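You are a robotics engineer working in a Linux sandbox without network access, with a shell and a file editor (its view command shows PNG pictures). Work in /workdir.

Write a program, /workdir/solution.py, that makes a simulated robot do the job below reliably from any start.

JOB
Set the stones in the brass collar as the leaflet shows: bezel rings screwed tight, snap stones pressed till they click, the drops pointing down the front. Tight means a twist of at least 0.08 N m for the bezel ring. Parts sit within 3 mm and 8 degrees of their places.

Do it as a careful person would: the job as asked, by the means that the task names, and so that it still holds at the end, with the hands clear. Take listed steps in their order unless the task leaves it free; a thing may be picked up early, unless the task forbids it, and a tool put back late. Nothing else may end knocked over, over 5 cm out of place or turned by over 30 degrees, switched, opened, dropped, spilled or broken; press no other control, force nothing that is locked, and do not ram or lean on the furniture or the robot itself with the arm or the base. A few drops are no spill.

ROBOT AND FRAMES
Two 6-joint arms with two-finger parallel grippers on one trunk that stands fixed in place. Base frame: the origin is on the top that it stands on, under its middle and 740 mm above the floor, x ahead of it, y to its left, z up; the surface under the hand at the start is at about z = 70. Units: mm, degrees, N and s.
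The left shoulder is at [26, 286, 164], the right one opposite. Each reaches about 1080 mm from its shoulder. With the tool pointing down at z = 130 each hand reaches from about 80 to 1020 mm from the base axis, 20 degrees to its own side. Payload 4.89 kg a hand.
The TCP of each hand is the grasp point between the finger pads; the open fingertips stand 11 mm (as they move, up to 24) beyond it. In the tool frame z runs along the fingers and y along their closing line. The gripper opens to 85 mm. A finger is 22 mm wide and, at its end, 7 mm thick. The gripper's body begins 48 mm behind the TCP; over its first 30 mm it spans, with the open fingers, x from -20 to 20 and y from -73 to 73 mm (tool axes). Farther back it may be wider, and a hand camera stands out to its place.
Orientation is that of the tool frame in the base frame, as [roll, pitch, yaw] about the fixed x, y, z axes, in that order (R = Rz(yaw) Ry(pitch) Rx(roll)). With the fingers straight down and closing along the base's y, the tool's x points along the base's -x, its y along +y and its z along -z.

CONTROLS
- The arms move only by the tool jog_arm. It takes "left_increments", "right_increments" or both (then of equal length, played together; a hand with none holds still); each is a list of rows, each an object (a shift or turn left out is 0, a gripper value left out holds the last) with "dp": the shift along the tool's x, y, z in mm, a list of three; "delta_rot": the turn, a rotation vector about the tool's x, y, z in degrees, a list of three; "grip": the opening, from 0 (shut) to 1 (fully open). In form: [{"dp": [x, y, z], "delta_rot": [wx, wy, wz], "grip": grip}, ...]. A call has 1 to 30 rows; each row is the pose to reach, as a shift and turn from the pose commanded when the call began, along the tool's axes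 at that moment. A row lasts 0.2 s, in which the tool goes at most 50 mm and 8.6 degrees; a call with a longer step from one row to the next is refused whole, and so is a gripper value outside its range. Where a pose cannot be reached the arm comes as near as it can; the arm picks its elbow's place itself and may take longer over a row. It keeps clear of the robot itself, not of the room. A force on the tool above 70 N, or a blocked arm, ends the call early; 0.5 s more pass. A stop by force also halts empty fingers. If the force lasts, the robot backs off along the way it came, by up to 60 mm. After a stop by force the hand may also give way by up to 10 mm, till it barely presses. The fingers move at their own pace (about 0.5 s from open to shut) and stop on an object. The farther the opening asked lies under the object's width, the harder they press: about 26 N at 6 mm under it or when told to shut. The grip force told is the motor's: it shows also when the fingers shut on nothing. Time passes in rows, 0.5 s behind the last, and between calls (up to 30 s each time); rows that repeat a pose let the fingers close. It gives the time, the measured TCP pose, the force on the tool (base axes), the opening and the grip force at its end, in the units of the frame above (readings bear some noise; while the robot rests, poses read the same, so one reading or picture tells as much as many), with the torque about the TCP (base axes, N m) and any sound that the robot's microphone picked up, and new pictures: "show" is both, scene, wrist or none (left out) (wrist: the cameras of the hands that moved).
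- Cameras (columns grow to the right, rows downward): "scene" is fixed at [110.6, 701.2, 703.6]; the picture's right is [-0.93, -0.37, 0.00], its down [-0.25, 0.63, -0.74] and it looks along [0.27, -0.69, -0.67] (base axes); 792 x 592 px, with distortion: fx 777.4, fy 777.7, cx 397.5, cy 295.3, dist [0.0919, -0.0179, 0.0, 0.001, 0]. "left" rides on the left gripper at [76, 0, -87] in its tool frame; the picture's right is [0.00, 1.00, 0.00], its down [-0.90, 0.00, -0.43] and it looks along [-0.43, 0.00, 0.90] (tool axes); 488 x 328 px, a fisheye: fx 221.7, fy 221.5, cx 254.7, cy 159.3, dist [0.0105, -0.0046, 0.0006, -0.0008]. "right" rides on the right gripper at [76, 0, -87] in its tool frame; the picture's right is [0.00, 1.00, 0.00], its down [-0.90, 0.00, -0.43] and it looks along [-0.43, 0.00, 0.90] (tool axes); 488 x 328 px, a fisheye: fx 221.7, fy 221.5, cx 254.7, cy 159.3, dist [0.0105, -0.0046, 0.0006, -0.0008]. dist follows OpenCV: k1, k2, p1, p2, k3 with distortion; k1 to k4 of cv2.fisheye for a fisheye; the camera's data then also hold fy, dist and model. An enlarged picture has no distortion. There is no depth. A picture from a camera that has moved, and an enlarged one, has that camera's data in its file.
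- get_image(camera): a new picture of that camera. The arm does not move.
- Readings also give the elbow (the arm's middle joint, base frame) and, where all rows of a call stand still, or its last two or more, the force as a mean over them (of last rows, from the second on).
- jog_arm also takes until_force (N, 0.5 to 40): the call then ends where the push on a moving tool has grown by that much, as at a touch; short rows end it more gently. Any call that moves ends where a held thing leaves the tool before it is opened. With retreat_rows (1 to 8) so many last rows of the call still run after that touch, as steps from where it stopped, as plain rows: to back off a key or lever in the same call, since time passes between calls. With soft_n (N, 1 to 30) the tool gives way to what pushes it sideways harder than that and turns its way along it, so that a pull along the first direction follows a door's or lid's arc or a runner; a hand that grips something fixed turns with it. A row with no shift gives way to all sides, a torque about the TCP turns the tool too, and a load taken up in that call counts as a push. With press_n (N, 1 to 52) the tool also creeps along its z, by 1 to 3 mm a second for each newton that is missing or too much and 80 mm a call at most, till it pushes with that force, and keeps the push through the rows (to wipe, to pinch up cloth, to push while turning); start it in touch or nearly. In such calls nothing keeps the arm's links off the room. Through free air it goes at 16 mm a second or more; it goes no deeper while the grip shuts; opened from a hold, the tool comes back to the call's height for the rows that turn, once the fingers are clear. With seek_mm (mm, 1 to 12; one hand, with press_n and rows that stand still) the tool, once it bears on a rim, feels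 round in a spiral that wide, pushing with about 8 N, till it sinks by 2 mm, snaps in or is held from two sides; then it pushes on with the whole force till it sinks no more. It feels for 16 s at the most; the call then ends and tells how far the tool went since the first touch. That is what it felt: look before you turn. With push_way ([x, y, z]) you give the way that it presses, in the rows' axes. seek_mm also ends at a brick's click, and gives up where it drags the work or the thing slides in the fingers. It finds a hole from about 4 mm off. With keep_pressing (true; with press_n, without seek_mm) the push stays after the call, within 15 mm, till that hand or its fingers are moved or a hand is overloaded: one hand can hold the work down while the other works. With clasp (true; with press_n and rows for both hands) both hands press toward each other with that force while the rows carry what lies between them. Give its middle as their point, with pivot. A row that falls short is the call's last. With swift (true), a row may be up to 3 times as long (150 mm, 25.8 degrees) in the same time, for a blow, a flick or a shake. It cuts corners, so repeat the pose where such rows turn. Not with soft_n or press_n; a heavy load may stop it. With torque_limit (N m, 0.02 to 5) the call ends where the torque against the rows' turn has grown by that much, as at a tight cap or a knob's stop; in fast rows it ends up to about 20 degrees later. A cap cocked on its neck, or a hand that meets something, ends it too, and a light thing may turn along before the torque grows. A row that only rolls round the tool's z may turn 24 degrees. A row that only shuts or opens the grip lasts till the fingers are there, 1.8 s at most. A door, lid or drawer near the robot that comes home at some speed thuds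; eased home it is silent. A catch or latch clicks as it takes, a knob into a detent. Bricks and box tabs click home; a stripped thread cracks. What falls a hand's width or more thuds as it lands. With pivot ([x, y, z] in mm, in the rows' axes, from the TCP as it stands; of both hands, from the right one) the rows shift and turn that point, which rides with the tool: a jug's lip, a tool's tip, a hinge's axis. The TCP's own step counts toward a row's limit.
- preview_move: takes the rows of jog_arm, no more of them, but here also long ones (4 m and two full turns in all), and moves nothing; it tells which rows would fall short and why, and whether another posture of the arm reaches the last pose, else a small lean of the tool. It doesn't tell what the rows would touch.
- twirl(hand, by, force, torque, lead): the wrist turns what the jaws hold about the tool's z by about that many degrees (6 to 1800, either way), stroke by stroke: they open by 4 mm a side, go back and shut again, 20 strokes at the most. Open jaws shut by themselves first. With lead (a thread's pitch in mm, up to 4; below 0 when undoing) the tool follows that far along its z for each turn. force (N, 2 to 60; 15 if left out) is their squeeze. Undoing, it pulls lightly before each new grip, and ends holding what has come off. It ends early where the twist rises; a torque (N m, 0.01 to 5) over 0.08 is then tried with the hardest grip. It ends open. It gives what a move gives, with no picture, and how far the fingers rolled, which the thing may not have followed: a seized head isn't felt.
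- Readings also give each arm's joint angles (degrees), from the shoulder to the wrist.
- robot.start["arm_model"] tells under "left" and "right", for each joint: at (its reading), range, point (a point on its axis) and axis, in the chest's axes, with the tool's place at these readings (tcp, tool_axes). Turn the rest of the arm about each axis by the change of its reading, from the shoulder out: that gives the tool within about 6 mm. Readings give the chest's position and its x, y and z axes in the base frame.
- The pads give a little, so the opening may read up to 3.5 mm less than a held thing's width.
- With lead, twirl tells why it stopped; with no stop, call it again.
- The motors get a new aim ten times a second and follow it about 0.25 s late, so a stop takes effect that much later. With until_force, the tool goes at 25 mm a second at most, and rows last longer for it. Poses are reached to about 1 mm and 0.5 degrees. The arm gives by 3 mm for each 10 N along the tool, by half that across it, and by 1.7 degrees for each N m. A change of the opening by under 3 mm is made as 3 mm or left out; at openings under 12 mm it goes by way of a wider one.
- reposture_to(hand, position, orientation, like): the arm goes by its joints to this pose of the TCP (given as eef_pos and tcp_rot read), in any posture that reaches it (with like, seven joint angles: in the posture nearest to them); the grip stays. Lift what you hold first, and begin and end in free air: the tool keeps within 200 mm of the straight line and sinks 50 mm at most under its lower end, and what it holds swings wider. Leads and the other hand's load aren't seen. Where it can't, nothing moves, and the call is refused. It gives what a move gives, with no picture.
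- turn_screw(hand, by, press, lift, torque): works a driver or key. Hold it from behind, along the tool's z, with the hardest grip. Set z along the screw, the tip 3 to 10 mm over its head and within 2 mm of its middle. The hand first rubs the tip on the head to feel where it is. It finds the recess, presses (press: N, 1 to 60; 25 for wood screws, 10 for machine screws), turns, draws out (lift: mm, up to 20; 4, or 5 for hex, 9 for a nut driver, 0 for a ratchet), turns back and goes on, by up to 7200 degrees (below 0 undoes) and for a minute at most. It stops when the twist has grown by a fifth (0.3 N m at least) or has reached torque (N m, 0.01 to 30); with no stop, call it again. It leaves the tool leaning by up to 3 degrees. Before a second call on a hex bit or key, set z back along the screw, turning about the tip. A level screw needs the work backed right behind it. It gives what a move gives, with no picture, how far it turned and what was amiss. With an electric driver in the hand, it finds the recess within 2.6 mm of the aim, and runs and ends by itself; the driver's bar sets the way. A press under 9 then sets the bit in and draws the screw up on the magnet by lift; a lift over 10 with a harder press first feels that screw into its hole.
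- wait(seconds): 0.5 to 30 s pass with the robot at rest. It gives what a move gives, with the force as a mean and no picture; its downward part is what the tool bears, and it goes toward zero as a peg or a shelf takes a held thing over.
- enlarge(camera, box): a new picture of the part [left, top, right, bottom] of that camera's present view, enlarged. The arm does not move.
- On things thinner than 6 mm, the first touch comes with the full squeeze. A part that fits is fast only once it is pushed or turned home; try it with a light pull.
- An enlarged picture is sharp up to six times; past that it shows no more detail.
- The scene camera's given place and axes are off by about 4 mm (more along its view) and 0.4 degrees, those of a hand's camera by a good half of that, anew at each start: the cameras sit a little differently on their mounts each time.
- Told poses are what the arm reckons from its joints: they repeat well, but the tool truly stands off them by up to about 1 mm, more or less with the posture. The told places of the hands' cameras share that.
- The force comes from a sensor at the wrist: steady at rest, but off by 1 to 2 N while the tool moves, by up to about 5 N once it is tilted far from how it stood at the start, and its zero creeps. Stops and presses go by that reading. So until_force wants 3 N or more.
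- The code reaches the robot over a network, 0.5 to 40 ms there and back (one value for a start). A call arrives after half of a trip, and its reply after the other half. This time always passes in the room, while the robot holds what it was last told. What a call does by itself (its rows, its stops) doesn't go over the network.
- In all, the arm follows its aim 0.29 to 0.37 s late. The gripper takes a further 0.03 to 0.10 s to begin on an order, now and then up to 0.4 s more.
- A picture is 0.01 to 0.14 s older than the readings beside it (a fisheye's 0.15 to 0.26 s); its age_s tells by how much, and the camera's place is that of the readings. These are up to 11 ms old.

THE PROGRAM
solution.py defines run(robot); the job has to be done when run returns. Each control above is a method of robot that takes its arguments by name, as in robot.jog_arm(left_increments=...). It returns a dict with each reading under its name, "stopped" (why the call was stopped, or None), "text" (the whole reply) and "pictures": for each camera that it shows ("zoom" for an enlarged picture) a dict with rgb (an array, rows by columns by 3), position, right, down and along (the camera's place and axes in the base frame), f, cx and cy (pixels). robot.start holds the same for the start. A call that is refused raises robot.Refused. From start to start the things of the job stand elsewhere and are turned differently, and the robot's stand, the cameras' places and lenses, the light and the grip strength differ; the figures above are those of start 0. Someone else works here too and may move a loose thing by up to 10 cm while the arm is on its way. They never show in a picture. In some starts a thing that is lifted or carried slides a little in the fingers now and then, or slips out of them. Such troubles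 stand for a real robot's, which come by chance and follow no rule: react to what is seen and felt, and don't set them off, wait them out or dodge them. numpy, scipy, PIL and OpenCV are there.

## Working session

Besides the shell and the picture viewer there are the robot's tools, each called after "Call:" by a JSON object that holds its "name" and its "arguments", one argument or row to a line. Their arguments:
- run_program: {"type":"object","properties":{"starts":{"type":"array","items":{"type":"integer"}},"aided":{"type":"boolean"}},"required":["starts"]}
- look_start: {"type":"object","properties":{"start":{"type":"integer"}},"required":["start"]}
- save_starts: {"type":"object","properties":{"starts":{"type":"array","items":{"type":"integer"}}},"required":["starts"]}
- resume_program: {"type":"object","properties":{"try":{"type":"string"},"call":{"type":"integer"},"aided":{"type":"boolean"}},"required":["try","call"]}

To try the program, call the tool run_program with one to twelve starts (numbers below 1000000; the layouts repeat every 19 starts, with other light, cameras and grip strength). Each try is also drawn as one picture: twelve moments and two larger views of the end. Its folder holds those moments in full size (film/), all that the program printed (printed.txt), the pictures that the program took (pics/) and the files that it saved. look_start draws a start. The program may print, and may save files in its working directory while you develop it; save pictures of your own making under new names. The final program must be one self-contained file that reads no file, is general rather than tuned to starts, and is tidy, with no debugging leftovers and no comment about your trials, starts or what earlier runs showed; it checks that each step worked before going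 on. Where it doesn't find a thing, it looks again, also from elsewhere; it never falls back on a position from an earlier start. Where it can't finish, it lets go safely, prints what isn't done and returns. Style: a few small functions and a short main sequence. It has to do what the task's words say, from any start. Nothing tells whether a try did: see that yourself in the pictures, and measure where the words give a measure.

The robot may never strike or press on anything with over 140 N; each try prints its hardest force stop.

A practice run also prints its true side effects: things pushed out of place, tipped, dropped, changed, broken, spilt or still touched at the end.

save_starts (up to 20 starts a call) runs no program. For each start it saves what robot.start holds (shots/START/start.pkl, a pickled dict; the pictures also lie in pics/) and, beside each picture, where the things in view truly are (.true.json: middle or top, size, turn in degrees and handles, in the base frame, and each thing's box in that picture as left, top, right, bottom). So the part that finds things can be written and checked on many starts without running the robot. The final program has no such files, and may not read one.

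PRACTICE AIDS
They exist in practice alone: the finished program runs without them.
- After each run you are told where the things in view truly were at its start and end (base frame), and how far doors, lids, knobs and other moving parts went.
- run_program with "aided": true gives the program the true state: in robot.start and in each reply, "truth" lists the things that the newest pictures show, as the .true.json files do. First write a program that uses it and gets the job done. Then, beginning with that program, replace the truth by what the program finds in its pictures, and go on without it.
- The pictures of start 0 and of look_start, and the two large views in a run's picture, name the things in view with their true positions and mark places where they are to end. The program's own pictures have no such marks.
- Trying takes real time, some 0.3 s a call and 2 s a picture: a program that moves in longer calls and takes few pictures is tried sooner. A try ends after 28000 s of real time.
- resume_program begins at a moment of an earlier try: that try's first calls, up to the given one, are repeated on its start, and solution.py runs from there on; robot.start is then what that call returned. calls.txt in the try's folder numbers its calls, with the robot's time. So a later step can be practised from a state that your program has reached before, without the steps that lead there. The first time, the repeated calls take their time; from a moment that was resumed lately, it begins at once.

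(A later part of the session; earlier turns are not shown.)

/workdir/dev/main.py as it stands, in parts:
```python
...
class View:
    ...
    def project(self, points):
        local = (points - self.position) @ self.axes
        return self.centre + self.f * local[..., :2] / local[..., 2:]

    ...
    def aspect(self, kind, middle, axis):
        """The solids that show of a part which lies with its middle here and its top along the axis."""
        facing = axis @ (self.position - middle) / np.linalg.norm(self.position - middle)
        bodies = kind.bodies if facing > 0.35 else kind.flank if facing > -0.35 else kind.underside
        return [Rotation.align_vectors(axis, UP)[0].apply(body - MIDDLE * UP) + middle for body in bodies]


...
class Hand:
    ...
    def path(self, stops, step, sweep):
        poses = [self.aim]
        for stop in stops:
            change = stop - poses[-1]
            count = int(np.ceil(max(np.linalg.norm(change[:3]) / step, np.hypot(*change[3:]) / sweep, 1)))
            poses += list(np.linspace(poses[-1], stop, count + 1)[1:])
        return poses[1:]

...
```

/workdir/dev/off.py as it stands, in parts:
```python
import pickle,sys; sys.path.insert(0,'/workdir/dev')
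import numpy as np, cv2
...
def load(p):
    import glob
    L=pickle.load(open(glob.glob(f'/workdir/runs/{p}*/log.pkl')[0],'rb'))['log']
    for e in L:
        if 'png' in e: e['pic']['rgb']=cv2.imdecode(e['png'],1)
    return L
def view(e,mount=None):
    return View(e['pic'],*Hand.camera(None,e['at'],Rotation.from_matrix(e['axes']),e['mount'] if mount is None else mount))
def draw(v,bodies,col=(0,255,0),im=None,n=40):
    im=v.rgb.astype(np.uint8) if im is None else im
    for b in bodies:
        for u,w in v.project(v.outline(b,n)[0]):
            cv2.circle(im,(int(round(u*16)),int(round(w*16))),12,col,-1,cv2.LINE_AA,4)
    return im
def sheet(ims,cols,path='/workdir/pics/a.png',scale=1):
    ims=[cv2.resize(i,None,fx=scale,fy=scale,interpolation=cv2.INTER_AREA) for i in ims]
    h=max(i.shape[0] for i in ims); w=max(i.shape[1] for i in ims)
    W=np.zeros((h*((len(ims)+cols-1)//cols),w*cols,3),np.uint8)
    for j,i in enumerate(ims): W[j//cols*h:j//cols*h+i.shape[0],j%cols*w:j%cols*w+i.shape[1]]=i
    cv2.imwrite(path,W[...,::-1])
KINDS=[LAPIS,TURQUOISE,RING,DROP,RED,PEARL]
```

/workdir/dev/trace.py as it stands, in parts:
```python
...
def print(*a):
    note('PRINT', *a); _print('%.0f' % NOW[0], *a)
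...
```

```bash
cd /workdir; ls runs | tail -8; for r in 164 168 182; do echo == $r; grep -E "PRINT|^ *[0-9.]+ lie |TRUTH|changes" runs/029_start$r/trace.txt | cut -c1-230 | head -60; done
```

```text
028_start159
028_start163
029_start164
029_start165
029_start166
029_start167
029_start168
029_start182
== 164
 138.6 PRINT middle lapis stone: DROPPED at [287.61 289.86  78.89] tilt 70
 147.8    changes #35 #27 [[100.0, 466.0], [132.0, 80.0], [150.0, 480.0], [288.0, 309.0], [292.0, 287.0], [484.0, 210.0], [484.0, 344.0], [500.0, 176.0], [500.0, 376.0]]
 160.2 lie ('lapis stone', [36, 37, 38, 39], 'votes 1.06', array([290. , 290.5,  12.5]), array([-0.08, -0.13, -0.99]), 'tilt 172')
 160.2    TRUTH [292. 290.   4.] [('lapis stone', [290.0, 291.0, 11.0], 174)]
 208.9 PRINT middle lapis stone: it does not stand upright
 228.5    changes #42 #28 [[130.0, -200.0], [146.0, 200.0], [362.0, 23.0], [491.0, 64.0], [500.0, -103.0], [500.0, -71.0], [500.0, 97.0]]
 241.8 lie ('lapis stone', [43, 44, 45, 46], 'votes 0.95', array([354. ,  21.5,  39. ]), array([-0.03,  1.  , -0.04]), 'tilt 92')
 241.8    TRUTH [364.  20.   4.] [('lapis stone', [354.0, 23.0, 39.0], 90)]
 282.6 PRINT middle lapis stone: it does not stand upright
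 291.9    changes #49 #28 [[130.0, -200.0], [246.0, 185.0], [268.0, 21.0], [294.0, -41.0], [342.0, 86.0], [344.0, 200.0], [362.0, -16.0], [399.0, 48.0], [491.0, 63.0], [500.0, -101.0], [500.0, -69.0], [500.0, 97.0], [500.0, 185.0]
 313.4 lie ('lapis stone', [50, 51, 52, 53], 'votes 1.05', array([355. , -13.5,  35. ]), array([0., 0., 1.]), 'tilt 0')
 313.4    TRUTH [362. -16.   4.] [('lapis stone', [355.0, -14.0, 36.0], 0)]
 401.3 PRINT left turquoise stone: DROPPED at [259.7  117.89  75.85] tilt 70
 408.9    changes #65 #28 [[132.0, -200.0], [147.0, 200.0], [240.0, -44.0], [249.0, -2.0], [253.0, 146.0], [292.0, -44.0], [299.0, 189.0], [335.0, 90.0], [368.0, 60.0], [391.0, 200.0], [491.0, 64.0], [500.0, -104.0], [500.0, -72.0
 422.4 lie ('turquoise stone', [66, 67, 68, 69], 'votes 0.83', array([254., 144.,  11.]), array([-0.07, -0.77, -0.63]), 'tilt 129')
 422.4    TRUTH [254. 144.   4.] [('turquoise stone', [254.0, 144.0, 10.0], 128)]
 547.3 PRINT left turquoise stone: it does not stand upright
 555.5    changes #72 #27 [[100.0, 92.0], [100.0, 328.0], [100.0, 384.0], [113.0, 184.0], [116.0, 247.0], [123.0, 300.0], [128.0, 153.0], [135.0, 80.0], [140.0, 332.0], [207.0, 303.0], [212.0, 276.0], [241.0, 310.0], [242.0, 246.0
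 568.0 lie ('turquoise stone', [73, 74, 75, 76], 'votes 0.84', array([254. , 144. ,  10.5]), array([-0.07, -0.77, -0.63]), 'tilt 129')
 568.0    TRUTH [254. 146.   4.] [('turquoise stone', [254.0, 144.0, 10.0], 128)]
 691.7 PRINT left turquoise stone: it does not stand upright
 700.9    changes #79 #27 [[133.0, 80.0], [149.0, 480.0], [242.0, 246.0], [254.0, 145.0], [288.0, 305.0], [485.0, 210.0], [486.0, 344.0], [500.0, 177.0], [500.0, 376.0], [500.0, 468.0]]
 714.4 lie ('turquoise stone', [80, 81, 82, 83], 'votes 0.85', array([254. , 144.5,  11. ]), array([-0.08, -0.77, -0.64]), 'tilt 130')
 714.4    TRUTH [254. 145.   4.] [('turquoise stone', [254.0, 144.0, 10.0], 128)]
 836.5 PRINT left turquoise stone: it does not stand upright
 844.7    changes #86 #27 [[133.0, 80.0], [148.0, 480.0], [242.0, 246.0], [254.0, 145.0], [276.0, 186.0], [288.0, 305.0], [380.0, 256.0], [484.0, 208.0], [485.0, 344.0], [500.0, 174.0], [500.0, 376.0], [500.0, 468.0]]
 857.3 lie ('turquoise stone', [87, 88, 89, 90], 'votes 0.84', array([254. , 144.5,  11. ]), array([-0.08, -0.77, -0.64]), 'tilt 130')
 857.3    TRUTH [254. 145.   4.] [('turquoise stone', [254.0, 144.0, 10.0], 128)]
 976.4 PRINT left turquoise stone: it does not stand upright
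 984.5    changes #93 #27 [[100.0, 304.0], [100.0, 465.0], [133.0, 80.0], [149.0, 480.0], [242.0, 246.0], [254.0, 146.0], [288.0, 305.0], [484.0, 209.0], [484.0, 346.0], [500.0, 175.0], [500.0, 378.0]]
 997.0 lie ('turquoise stone', [94, 95, 96, 97], 'votes 0.83', array([254., 144.,  11.]), array([-0.09, -0.77, -0.64]), 'tilt 130')
 997.0    TRUTH [254. 146.   4.] [('turquoise stone', [254.0, 144.0, 10.0], 128)]
1121.1 PRINT left turquoise stone: it does not stand upright
1129.2    changes #100 #27 [[242.0, 246.0], [255.0, 145.0], [288.0, 305.0], [484.0, 210.0], [486.0, 347.0], [500.0, 176.0], [500.0, 378.0], [500.0, 468.0]]
1142.8 lie ('turquoise stone', [101, 102, 103, 104], 'votes 0.85', array([253.5, 144.5,  11. ]), array([-0.09, -0.77, -0.63]), 'tilt 129')
1142.8    TRUTH [256. 144.   4.] [('turquoise stone', [254.0, 144.0, 10.0], 128)]
1269.7 PRINT left turquoise stone: it does not stand upright
1277.8    changes #107 #27 [[100.0, 329.0], [124.0, 300.0], [133.0, 80.0], [150.0, 480.0], [242.0, 246.0], [254.0, 146.0], [288.0, 305.0], [355.0, 319.0], [376.0, 204.0], [484.0, 210.0], [484.0, 346.0], [500.0, 176.0], [500.0, 379
1290.3 lie ('turquoise stone', [108, 109, 110, 111], 'votes 0.85', array([253.5, 144.5,  11. ]), array([-0.08, -0.76, -0.65]), 'tilt 131')
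1290.3    TRUTH [254. 144.   4.] [('turquoise stone', [254.0, 144.0, 10.0], 128)]
1415.0 PRINT left turquoise stone: it does not stand upright
1423.1    changes #114 #27 [[100.0, 93.0], [100.0, 160.0], [100.0, 328.0], [100.0, 383.0], [100.0, 466.0], [114.0, 184.0], [121.0, 246.0], [126.0, 154.0], [127.0, 301.0], [136.0, 80.0], [138.0, 328.0], [148.0, 480.0], [166.0, 431.
1437.7 lie ('turquoise stone', [115, 116, 117, 118], 'votes 0.82', array([254., 144.,  11.]), array([-0.06, -0.79, -0.61]), 'tilt 128')
1437.7    TRUTH [254. 146.   4.] [('turquoise stone', [254.0, 144.0, 10.0], 128)]
1560.5 PRINT left turquoise stone: it does not stand upright
1568.7    changes #121 #27 [[100.0, 329.0], [100.0, 382.0], [100.0, 465.0], [101.0, 182.0], [113.0, 301.0], [118.0, 247.0], [128.0, 154.0], [133.0, 80.0], [149.0, 480.0], [168.0, 167.0], [180.0, 144.0], [209.0, 300.0], [242.0, 246
1581.2 lie ('turquoise stone', [122, 123, 124, 125], 'votes 0.84', array([253.5, 144. ,  11. ]), array([-0.1 , -0.77, -0.63]), 'tilt 129')
1581.2    TRUTH [254. 144.   4.] [('turquoise stone', [254.0, 144.0, 10.0], 128)]
1706.2 PRINT left turquoise stone: it does not stand upright
1714.3    changes #128 #27 [[100.0, 91.0], [100.0, 386.0], [100.0, 466.0], [135.0, 80.0], [149.0, 480.0], [242.0, 246.0], [254.0, 146.0], [288.0, 305.0], [336.0, 316.0], [356.0, 323.0], [486.0, 207.0], [486.0, 344.0], [500.0, 175.
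1727.8 lie ('turquoise stone', [129, 130, 131, 132], 'votes 0.84', array([254., 144.,  11.]), array([-0.07, -0.77, -0.63]), 'tilt 129')
1727.8    TRUTH [254. 146.   4.] [('turquoise stone', [254.0, 144.0, 10.0], 128)]
1855.0 PRINT left turquoise stone: it does not stand upright
1863.2    changes #135 #27 [[242.0, 246.0], [254.0, 145.0], [288.0, 305.0], [306.0, 80.0], [483.0, 209.0], [483.0, 344.0], [500.0, 174.0], [500.0, 378.0], [500.0, 468.0]]
1875.7 lie ('turquoise stone', [136, 137, 138, 139], 'votes 0.85', array([254., 144.,  11.]), array([-0.07, -0.77, -0.63]), 'tilt 129')
1875.7    TRUTH [254. 144.   4.] [('turquoise stone', [254.0, 144.0, 10.0], 128)]
2001.8 PRINT left turquoise stone: it does not stand upright
2010.0    changes #142 #27 [[100.0, 91.0], [100.0, 466.0], [135.0, 80.0], [149.0, 480.0], [242.0, 246.0], [254.0, 145.0], [288.0, 305.0], [381.0, 257.0], [485.0, 207.0], [486.0, 343.0], [500.0, 173.0], [500.0, 375.0], [500.0, 468.
2022.4 lie ('turquoise stone', [143, 144, 145, 146], 'votes 0.85', array([253.5, 144.5,  11. ]), array([-0.09, -0.77, -0.63]), 'tilt 129')
2022.4    TRUTH [254. 145.   4.] [('turquoise stone', [254.0, 144.0, 10.0], 128)]
== 168
 143.4 PRINT middle lapis stone: DROPPED at [166.8  202.2   79.19] tilt 70
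 159.6    changes #35 #27 [[100.0, 175.0], [134.0, 80.0], [150.0, 480.0], [156.0, 234.0], [168.0, 200.0], [246.0, 128.0], [500.0, 470.0]]
 169.0 lie ('lapis stone', [36, 37, 38], 'votes 1.15', array([169. , 201. ,  12.5]), array([-0.07, -0.07, -1.  ]), 'tilt 174')
 169.0    TRUTH [168. 200.   4.] [('lapis stone', [168.0, 201.0, 11.0], 174)]
 220.1 PRINT middle lapis stone: it does not stand upright
 237.5    changes #41 #28 [[100.0, 105.0], [100.0, 186.0], [147.0, 200.0], [370.0, -14.0], [500.0, 185.0]]
 258.0 lie ('lapis stone', [42, 43, 44, 45], 'votes 1.13', array([359.5, -12.5,  36.5]), array([-0.1 ,  0.15, -0.98]), 'tilt 170')
 258.0    TRUTH [370. -14.   4.] [('lapis stone', [359.0, -12.0, 35.0], 168)]
 289.3 PRINT middle lapis stone: it does not stand upright
 309.6    changes #48 #28 [[100.0, 105.0], [100.0, 172.0], [135.0, -200.0], [368.0, -13.0], [500.0, 187.0]]
 332.4 lie ('lapis stone', [49, 50, 51, 52], 'votes 1.11', array([357.5, -11.5,  36.5]), array([ 0.08,  0.  , -1.  ]), 'tilt 175')
 332.4    TRUTH [368. -13.   4.] [('lapis stone', [357.0, -11.0, 35.0], 174)]
 367.4 PRINT middle lapis stone: it does not stand upright
 386.0    changes #55 #28 [[100.0, -190.0], [100.0, 104.0], [100.0, 186.0], [133.0, -200.0], [147.0, 200.0], [364.0, -31.0], [411.0, -86.0], [500.0, 186.0]]
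 406.5 lie ('lapis stone', [56, 57, 58, 59], 'votes 0.99', array([354.5, -29. ,  39. ]), array([-0.06,  1.  , -0.04]), 'tilt 92')
 406.5    TRUTH [364. -31.   4.] [('lapis stone', [354.0, -28.0, 39.0], 90)]
 440.2 PRINT middle lapis stone: it does not stand upright
 459.6    changes #62 #28 [[100.0, -189.0], [100.0, 106.0], [134.0, -200.0], [147.0, 200.0], [244.0, 153.0], [362.0, -40.0], [500.0, 186.0]]
 482.3 lie ('lapis stone', [63, 64, 65, 66], 'votes 1.08', array([355. , -38.5,  35. ]), array([-0.04, -0.01,  1.  ]), 'tilt 2')
 482.3    TRUTH [364. -42.   4.] [('lapis stone', [355.0, -39.0, 36.0], 0)]
 571.0 PRINT left turquoise stone: DROPPED at [134.13 149.81  83.27] tilt 70
 580.1    changes #78 #27 [[100.0, 466.0], [114.0, 173.0], [136.0, 80.0], [149.0, 480.0], [156.0, 233.0], [214.0, 201.0], [217.0, 243.0], [232.0, 189.0], [244.0, 131.0], [488.0, 346.0], [500.0, 177.0], [500.0, 211.0], [500.0, 379.
 589.8 lie ('turquoise stone', [79, 80, 81], 'votes 1.20', array([129. , 148.5,  12.5]), array([ 0.05,  0.05, -1.  ]), 'tilt 176')
 589.8    TRUTH [128. 146.   4.] [('turquoise stone', [129.0, 149.0, 11.0], 174)]
 651.2 PRINT left turquoise stone: it does not stand upright
 669.6    changes #84 #28 [[100.0, 105.0], [116.0, 170.0], [123.0, 130.0], [131.0, -200.0], [132.0, 111.0], [145.0, 200.0], [250.0, -53.0], [365.0, -31.0], [492.0, 64.0], [500.0, -70.0], [500.0, 96.0], [500.0, 186.0]]
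 691.3 lie ('turquoise stone', [85, 86, 87, 88], 'votes 0.91', array([356.5, -28.5,  39.5]), array([ 0.08,  1.  , -0.  ]), 'tilt 90')
 691.3    TRUTH [365. -31.   4.] [('turquoise stone', [356.0, -28.0, 39.0], 90)]
 723.6 PRINT left turquoise stone: it does not stand upright
 741.9    changes #91 #28 [[100.0, -189.0], [100.0, 106.0], [115.0, -51.0], [116.0, 170.0], [134.0, -81.0], [134.0, 110.0], [135.0, -200.0], [141.0, -4.0], [149.0, 200.0], [180.0, 153.0], [186.0, 107.0], [209.0, 200.0], [215.0, 93
 764.7 lie ('turquoise stone', [92, 93, 94, 95], 'votes 0.93', array([354. , -39.5,  35. ]), array([-0.06,  0.04,  1.  ]), 'tilt 4')
 764.7    TRUTH [362. -42.   4.] [('turquoise stone', [354.0, -40.0, 36.0], 0)]
 822.1    changes #102 #27 [[115.0, 172.0], [125.0, 131.0], [149.0, 480.0], [156.0, 233.0], [158.0, 99.0], [205.0, 259.0], [219.0, 201.0], [242.0, 123.0], [488.0, 343.0], [500.0, 176.0], [500.0, 210.0], [500.0, 376.0]]
 834.1 lie ('turquoise stone', [103, 104, 105], 'votes 0.73', array([209. , 250.5,  10. ]), array([-0.21, -0.13, -0.97]), 'tilt 166')
 834.1    TRUTH [205. 259.   4.] [('bezel ring', [211.0, 249.0, 11.0], 0)]
 877.1 PRINT right turquoise stone: it does not stand upright
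 896.5    changes #108 #28 [[111.0, 88.0], [116.0, 170.0], [121.0, 130.0], [148.0, 95.0], [148.0, 200.0], [184.0, 148.0], [189.0, 104.0], [220.0, 113.0], [222.0, 195.0], [236.0, 137.0], [241.0, 157.0], [250.0, -53.0], [261.0, 122.
 917.8 lie ('turquoise stone', [109, 110, 111, 112], 'votes 0.22', array([515., -56.,   7.]), array([-0.79,  0.02, -0.62]), 'tilt 128')
 917.8    TRUTH [500. -70.   4.] []
 938.5 lie ('turquoise stone', [113, 114, 115, 116], 'votes 0.21', array([514.5, -88. ,   7.5]), array([-0.68, -0.15, -0.71]), 'tilt 136')
 938.5    TRUTH [ 500. -102.    4.] []
 968.4 lie ('turquoise stone', [117, 118, 119, 120], 'votes 0.17', array([505.5,  61.5,  29.5]), array([-0.77,  0.01, -0.63]), 'tilt 129')
 968.4    TRUTH [491.  64.   4.] []
 991.3 lie ('turquoise stone', [121, 122, 123, 124], 'votes 0.69', array([236. , 143. ,   7.5]), array([-0.34, -0.22, -0.91]), 'tilt 156')
 991.3    TRUTH [261. 122.   4.] []
1128.4 PRINT right turquoise stone: it does not stand upright
1145.8    changes #127 #28 [[100.0, 106.0], [115.0, 171.0], [131.0, -81.0], [144.0, 96.0], [149.0, 200.0], [166.0, -13.0], [175.0, 103.0], [183.0, 150.0], [218.0, 194.0], [237.0, 148.0], [250.0, -52.0], [268.0, -95.0], [269.0, 7.0
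1166.2 lie ('turquoise stone', [128, 129, 130, 131], 'votes 0.43', array([372.5,  -6. ,  25. ]), array([-0.37, -0.71, -0.6 ]), 'tilt 127')
1166.2    TRUTH [349. -20.   4.] []
1186.7 lie ('turquoise stone', [132, 133, 134, 135], 'votes 0.44', array([290., -50.,  31.]), array([ 0.97, -0.02, -0.24]), 'tilt 104')
1186.7    TRUTH [294. -54.   4.] []
1206.5 lie ('turquoise stone', [136, 137, 138, 139], 'votes 0.45', array([ 335.5, -121.5,   23. ]), array([-0.28,  0.37, -0.89]), 'tilt 153')
1206.5    TRUTH [ 329. -106.    4.] []
1235.4 lie ('turquoise stone', [140, 141, 142, 143], 'votes 0.45', array([335.5,  22. ,  26. ]), array([-0.44, -0.59, -0.68]), 'tilt 133')
1235.4    TRUTH [334.  15.   4.] []
1263.5 lie ('turquoise stone', [144, 145, 146, 147], 'votes 0.72', array([ 269. , -105.5,   26.5]), array([0.33, 0.16, 0.93]), 'tilt 22')
1263.5    TRUTH [268. -95.   4.] []
1376.3 PRINT right turquoise stone: it does not stand upright
1385.9    changes #150 #28 [[100.0, 105.0], [116.0, 170.0], [134.0, 111.0], [162.0, 186.0], [181.0, -164.0], [184.0, 151.0], [189.0, 105.0], [211.0, -73.0], [237.0, 148.0], [239.0, -126.0], [250.0, -53.0], [270.0, 7.0], [489.0, 66
1405.9 lie ('turquoise stone', [151, 152, 153, 154], 'votes 0.84', array([ 267.5, -106. ,   25. ]), array([-0.65,  0.26,  0.71]), 'tilt 45')
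== 182
 136.3 PRINT middle lapis stone: DROPPED at [166.44 -27.84  76.56] tilt 60
 144.1    changes #35 #28 [[100.0, 185.0], [135.0, -200.0], [152.0, 200.0], [163.0, -48.0], [490.0, -173.0], [500.0, -96.0], [500.0, -66.0], [500.0, 67.0], [500.0, 98.0]]
 164.7 lie ('lapis stone', [36, 37, 38, 39], 'votes 1.14', array([166. , -44. ,  33.5]), array([0.25, 0.2 , 0.95]), 'tilt 19')
 164.7    TRUTH [163. -48.   4.] [('lapis stone', [166.0, -45.0, 34.0], 16)]
 209.0 PRINT middle lapis stone: it does not stand upright
 217.9    changes #42 #28 [[100.0, 183.0], [132.0, -200.0], [237.0, 200.0], [258.0, -107.0], [296.0, -152.0], [500.0, -190.0], [500.0, -93.0], [500.0, -63.0], [500.0, 68.0], [500.0, 99.0], [500.0, 187.0]]
 241.1 lie ('lapis stone', [43, 44, 45, 46], 'votes 1.06', array([ 255.5, -100. ,   35. ]), array([-0.06, -0.02,  1.  ]), 'tilt 3')
 241.1    TRUTH [ 258. -107.    4.] [('lapis stone', [255.0, -100.0, 36.0], 0)]
 328.7 PRINT left turquoise stone: DROPPED at [166.66  10.75  80.62] tilt 70
 336.2    changes #58 #28 [[100.0, 186.0], [119.0, 68.0], [139.0, -200.0], [145.0, -106.0], [155.0, 200.0], [181.0, -20.0], [193.0, -144.0], [201.0, 138.0], [232.0, -17.0], [236.0, 200.0], [239.0, 37.0], [261.0, 36.0], [283.0, -15
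 358.8 lie ('turquoise stone', [59, 60, 61, 62], 'votes 1.09', array([183. , -18.5,  31. ]), array([-0.06, -0.06,  1.  ]), 'tilt 5')
 358.8    TRUTH [180. -20.   4.] [('turquoise stone', [183.0, -18.0, 32.0], 0)]
 417.4    changes #69 #27 [[100.0, 92.0], [100.0, 155.0], [100.0, 210.0], [100.0, 301.0], [127.0, 130.0], [132.0, 154.0], [137.0, 80.0], [143.0, 345.0], [149.0, 418.0], [154.0, 480.0], [159.0, 249.0], [161.0, 120.0], [164.0, 183.0
 427.3 lie ('turquoise stone', [70, 71, 72], 'votes 0.37', array([242.5, 257.5,   8.5]), array([ 0.18,  0.76, -0.63]), 'tilt 129')
 427.3    TRUTH [257. 268.   4.] []
 442.9 lie ('turquoise stone', [73, 74, 75], 'votes 0.18', array([293.5, 301.5,  51.5]), array([ 0.1 ,  0.36, -0.93]), 'tilt 158')
 442.9    TRUTH [282. 325.   4.] []
 462.6 lie ('turquoise stone', [76, 77, 78, 79], 'votes 0.62', array([283. , 213. ,   7.5]), array([-0.17,  0.39, -0.91]), 'tilt 155')
 462.6    TRUTH [268. 233.   4.] []
 540.6 PRINT right turquoise stone: it does not stand upright
 560.3    changes #82 #28 [[100.0, 186.0], [145.0, -105.0], [156.0, 200.0], [157.0, -200.0], [165.0, -46.0], [233.0, -200.0], [281.0, 200.0], [500.0, -97.0], [500.0, -67.0], [500.0, 67.0], [500.0, 98.0]]
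 581.2 lie ('turquoise stone', [83, 84, 85, 86], 'votes 0.38', array([ 229. , -181. ,   12.5]), array([-0.41,  0.91,  0.04]), 'tilt 87')
 581.2    TRUTH [ 233. -200.    4.] []
 600.2 lie ('turquoise stone', [87, 88, 89], 'votes 0.40', array([ 172. , -181.5,   14.5]), array([0.32, 0.94, 0.14]), 'tilt 82')
 600.2    TRUTH [ 157. -200.    4.] []
 622.2 lie ('turquoise stone', [90, 91, 92, 93], 'votes 0.15', array([ 500. , -113. ,   32.5]), array([ 0.98, -0.17, -0.05]), 'tilt 93')
 622.2    TRUTH [500. -97.   4.] []
 644.5 lie ('turquoise stone', [94, 95, 96, 97], 'votes 0.14', array([492.5, -81.5,  31.5]), array([-0.83, -0.11, -0.55]), 'tilt 123')
 644.5    TRUTH [500. -67.   4.] []
 670.9 lie ('turquoise stone', [98, 99, 100], 'votes 1.06', array([152., 134.,  11.]), array([-0.04,  0.  ,  1.  ]), 'tilt 3')
 670.9    TRUTH [152. 132.   4.] [('turquoise stone', [152.0, 134.0, 12.0], 0)]
 704.5 PRINT right turquoise stone: DROPPED at [164.04 -98.14  78.22] tilt 60
 712.1    changes #105 #28 [[100.0, 184.0], [146.0, -102.0], [152.0, 133.0], [156.0, -200.0], [163.0, 182.0], [165.0, -46.0], [199.0, -5.0], [227.0, -41.0], [233.0, -200.0], [282.0, 200.0], [490.0, 10.0], [500.0, -175.0], [500.0, 
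 734.5 lie ('turquoise stone', [106, 107, 108, 109], 'votes 0.92', array([149.5, -98. ,  32. ]), array([ 0.17, -0.03,  0.98]), 'tilt 10')
 734.5    TRUTH [150. -82.   4.] [('turquoise stone', [155.0, -76.0, 35.0], 98), ('lapis stone', [149.0, -99.0, 32.0], 0)]
 755.1 lie ('turquoise stone', [110, 111, 112, 113], 'votes 0.45', array([241. , -30.5,  18.5]), array([-0.1 , -0.31, -0.95]), 'tilt 161')
 755.1    TRUTH [227. -41.   4.] []
 775.9 lie ('turquoise stone', [114, 115, 116, 117], 'votes 0.35', array([179.5,  -3.5,  11. ]), array([-0.17,  0.91, -0.38]), 'tilt 113')
 775.9    TRUTH [199.  -5.   4.] []
 792.6 lie ('turquoise stone', [118, 119, 120], 'votes 0.36', array([ 166. , -186. ,   11.5]), array([-0.3 , -0.71, -0.64]), 'tilt 130')
 792.6    TRUTH [ 156. -200.    4.] []
 810.7 lie ('turquoise stone', [121, 122, 123, 124], 'votes 0.38', array([ 218. , -180. ,   26.5]), array([-0.24,  0.73, -0.64]), 'tilt 130')
 810.7    TRUTH [ 233. -200.    4.] []
 836.6 lie ('turquoise stone', [125, 126, 127], 'votes 0.57', array([129.5, 117. ,   7.5]), array([ 0.23,  0.97, -0.04]), 'tilt 93')
 836.6    TRUTH [152. 133.   4.] []
 945.7 PRINT right turquoise stone: it does not stand upright
 958.1    changes #130 #28 [[100.0, 186.0], [137.0, -200.0], [146.0, -103.0], [152.0, 133.0], [155.0, 200.0], [165.0, -46.0], [185.0, 109.0], [212.0, 141.0], [218.0, 100.0], [233.0, -200.0], [239.0, 200.0], [253.0, 95.0], [263.0, 
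 967.7 lie ('turquoise stone', [131, 132, 133], 'votes 0.53', array([135., 136.,   7.]), array([0.25, 0.97, 0.05]), 'tilt 87')
 967.7    TRUTH [152. 133.   4.] []
 986.2 lie ('turquoise stone', [134, 135, 136, 137], 'votes 0.87', array([210.5, 135.5,  10.5]), array([0.01, 0.06, 1.  ]), 'tilt 3')
 986.2    TRUTH [185. 109.   4.] []
1010.2 lie ('turquoise stone', [140, 141, 142], 'votes 0.52', array([119.5, 169.5,   9.5]), array([-0.74,  0.2 , -0.65]), 'tilt 130')
1010.2    TRUTH [100. 186.   4.] []
1029.5 lie ('turquoise stone', [143, 144, 145, 146], 'votes 0.95', array([210.5, 135.5,  11. ]), array([-0.02,  0.04,  1.  ]), 'tilt 3')
1029.5    TRUTH [212. 141.   4.] [('amethyst stone', [211.0, 136.0, 12.0], 0)]
1053.9 lie ('turquoise stone', [149, 150, 151], 'votes 0.41', array([139.5, 213. ,  34.5]), array([ 0.98, -0.01, -0.21]), 'tilt 102')
1053.9    TRUTH [155. 200.   4.] []
1071.4 lie ('turquoise stone', [152, 153, 154, 155], 'votes 0.43', array([209. , 114. ,  27.5]), array([-0.24, -0.94,  0.26]), 'tilt 75')
1071.4    TRUTH [218. 100.   4.] []
1091.1 lie ('turquoise stone', [156, 157, 158, 159], 'votes 0.60', array([265. , 117. ,  22.5]), array([ 0.12, -0.98, -0.14]), 'tilt 98')
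```

```bash
cd /workdir; cat > dev/grp.py <<'E'
import re,pickle,sys,numpy as np
sys.path.insert(0,'/workdir/dev')
from off import *
out=[]
for r in (164,165,166,167,168,182):
    raw=pickle.load(open(f'/workdir/runs/029_start{r}/log.pkl','rb'))['log']
    n=0
    for l in open(f'/workdir/runs/029_start{r}/trace.txt'):
        m=re.match(r"\s*([\d.]+) lie \('([^']+)', (\[[^\]]*\]), 'votes ([\d.]+)', array\((\[[^\]]*\])\), array\((\[[^\]]*\])\)",l)
        if m:
            t=float(m[1]); idx=eval(m[3])
            if r==166 and t>5000: continue
            out.append(dict(run=r,t=t,kind=m[2],idx=idx,votes=float(m[4]),mid=np.array(eval(m[5])),axis=np.array(eval(m[6])),es=[raw[i] for i in idx],truths=raw[idx[0]].get('truths',[]),rough=raw[idx[0]].get('rough')))
pickle.dump(out,open('/workdir/dev/groups.pkl','wb')); print(len(out))
ims=[]
for j,g in enumerate(out):
    if g['votes']<0.55: continue
    if any(h['run']==g['run'] and h['votes']>=0.55 and h['kind']==g['kind'] and np.linalg.norm(h['mid']-g['mid'])<3 for h in out[:j]): continue
    e=dict(g['es'][0]); e['pic']=dict(e['pic'],rgb=cv2.imdecode(e['png'],1)); v=view(e); kind=[k for k in KINDS if k.name==g['kind']][0]
    im=draw(v,v.aspect(kind,g['mid'],g['axis']/np.linalg.norm(g['axis'])),n=16)
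    u,w=v.project(g['mid']); im=cv2.resize(cv2.getRectSubPix(im,(240,240),(float(u),float(w))),(160,160),interpolation=cv2.INTER_AREA)
    cv2.putText(im,f"{j} {g['kind'][0]} {g['votes']:.2f} {np.degrees(np.arccos(np.clip(g['axis'][2],-1,1))):.0f}",(2,14),0,0.5,(0,255,0),1,cv2.LINE_AA); ims.append(im)
print(len(ims)); sheet(ims,12)
E
python dev/grp.py
```

```text
401Traceback (most recent call last):
  File "/workdir/dev/grp.py", line 3, in <module>
    from off import *
  File "/workdir/dev/off.py", line 3, in <module>
    from main import *
  File "/workdir/dev/main.py", line 14, in <module>
    from scipy.optimize import least_squares
    from ._optimize import *
    from scipy.linalg import cholesky, issymmetric, LinAlgError
    from ._cythonized_array_utils import *
  File "scipy/linalg/_cythonized_array_utils.pyx", line 11, in init scipy.linalg._cythonized_array_utils
    from scipy._lib._array_api import (Array, array_namespace, is_lazy_array,
                                       is_numpy, is_marray, xp_result_device,
                                       xp_size, xp_result_type)
    from scipy._lib.array_api_compat import (
    ...<11 lines>...
    )
    from numpy import *  # noqa: F403  # pyright: ignore[reportWildcardImportFromLibrary]
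    ^^^^^^^^^^^^^^^^^^^
  File "<frozen importlib._bootstrap>", line 1418, in _handle_fromlist
  File "<frozen importlib._bootstrap>", line 1420, in _handle_fromlist
    import numpy.testing as testing
    from ._private import extbuild
    import pathlib
    from ._local import *
    import grp
  File "/workdir/dev/grp.py", line 19, in <module>
    e=dict(g['es'][0]); e['pic']=dict(e['pic'],rgb=cv2.imdecode(e['png'],1)); v=view(e); kind=[k for k in KINDS if k.name==g['kind']][0]
                                                                                ^^^^
NameError: name 'view' is not defined
```

View /workdir/pics/a.png

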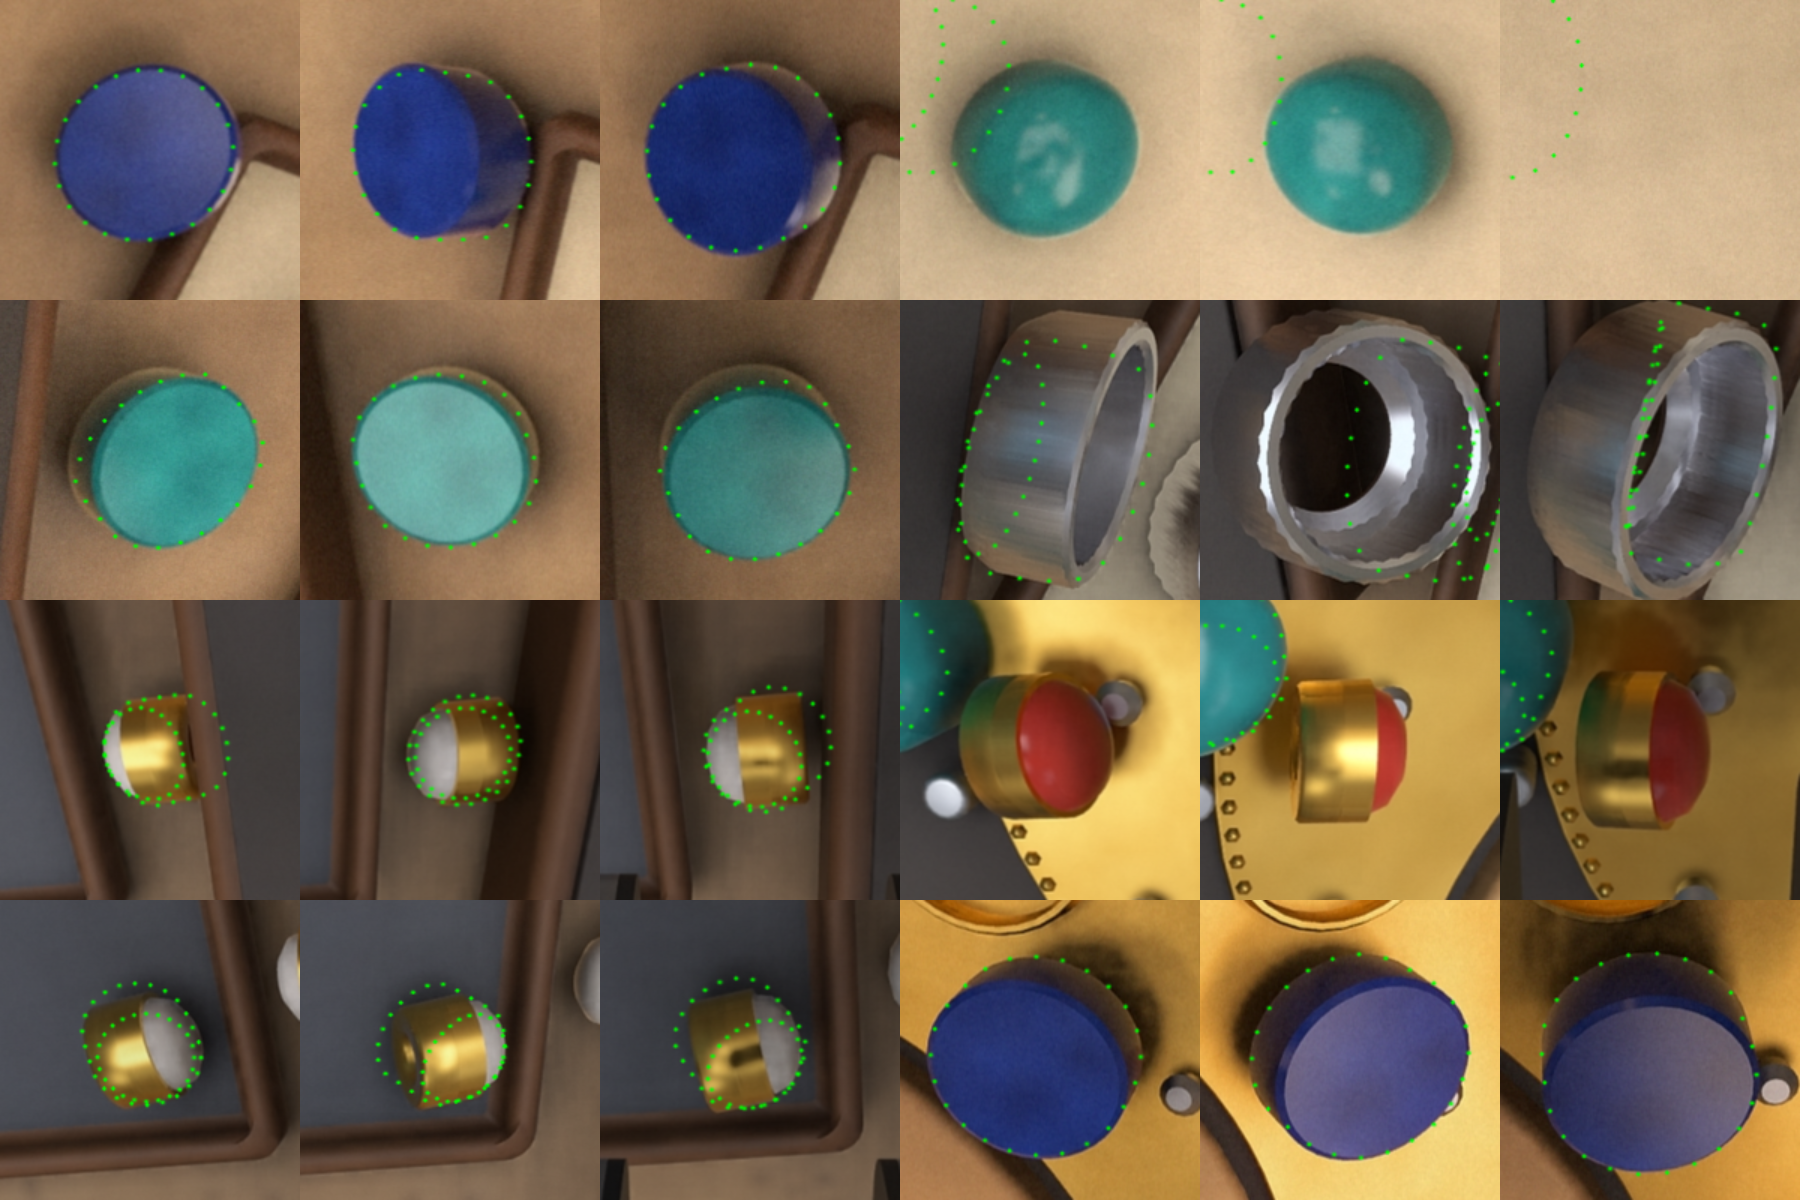

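```bash
cd /workdir; mv dev/grp.py dev/groups.py; rm -rf dev/__pycache__; python dev/groups.py
```

```text
401
86
```

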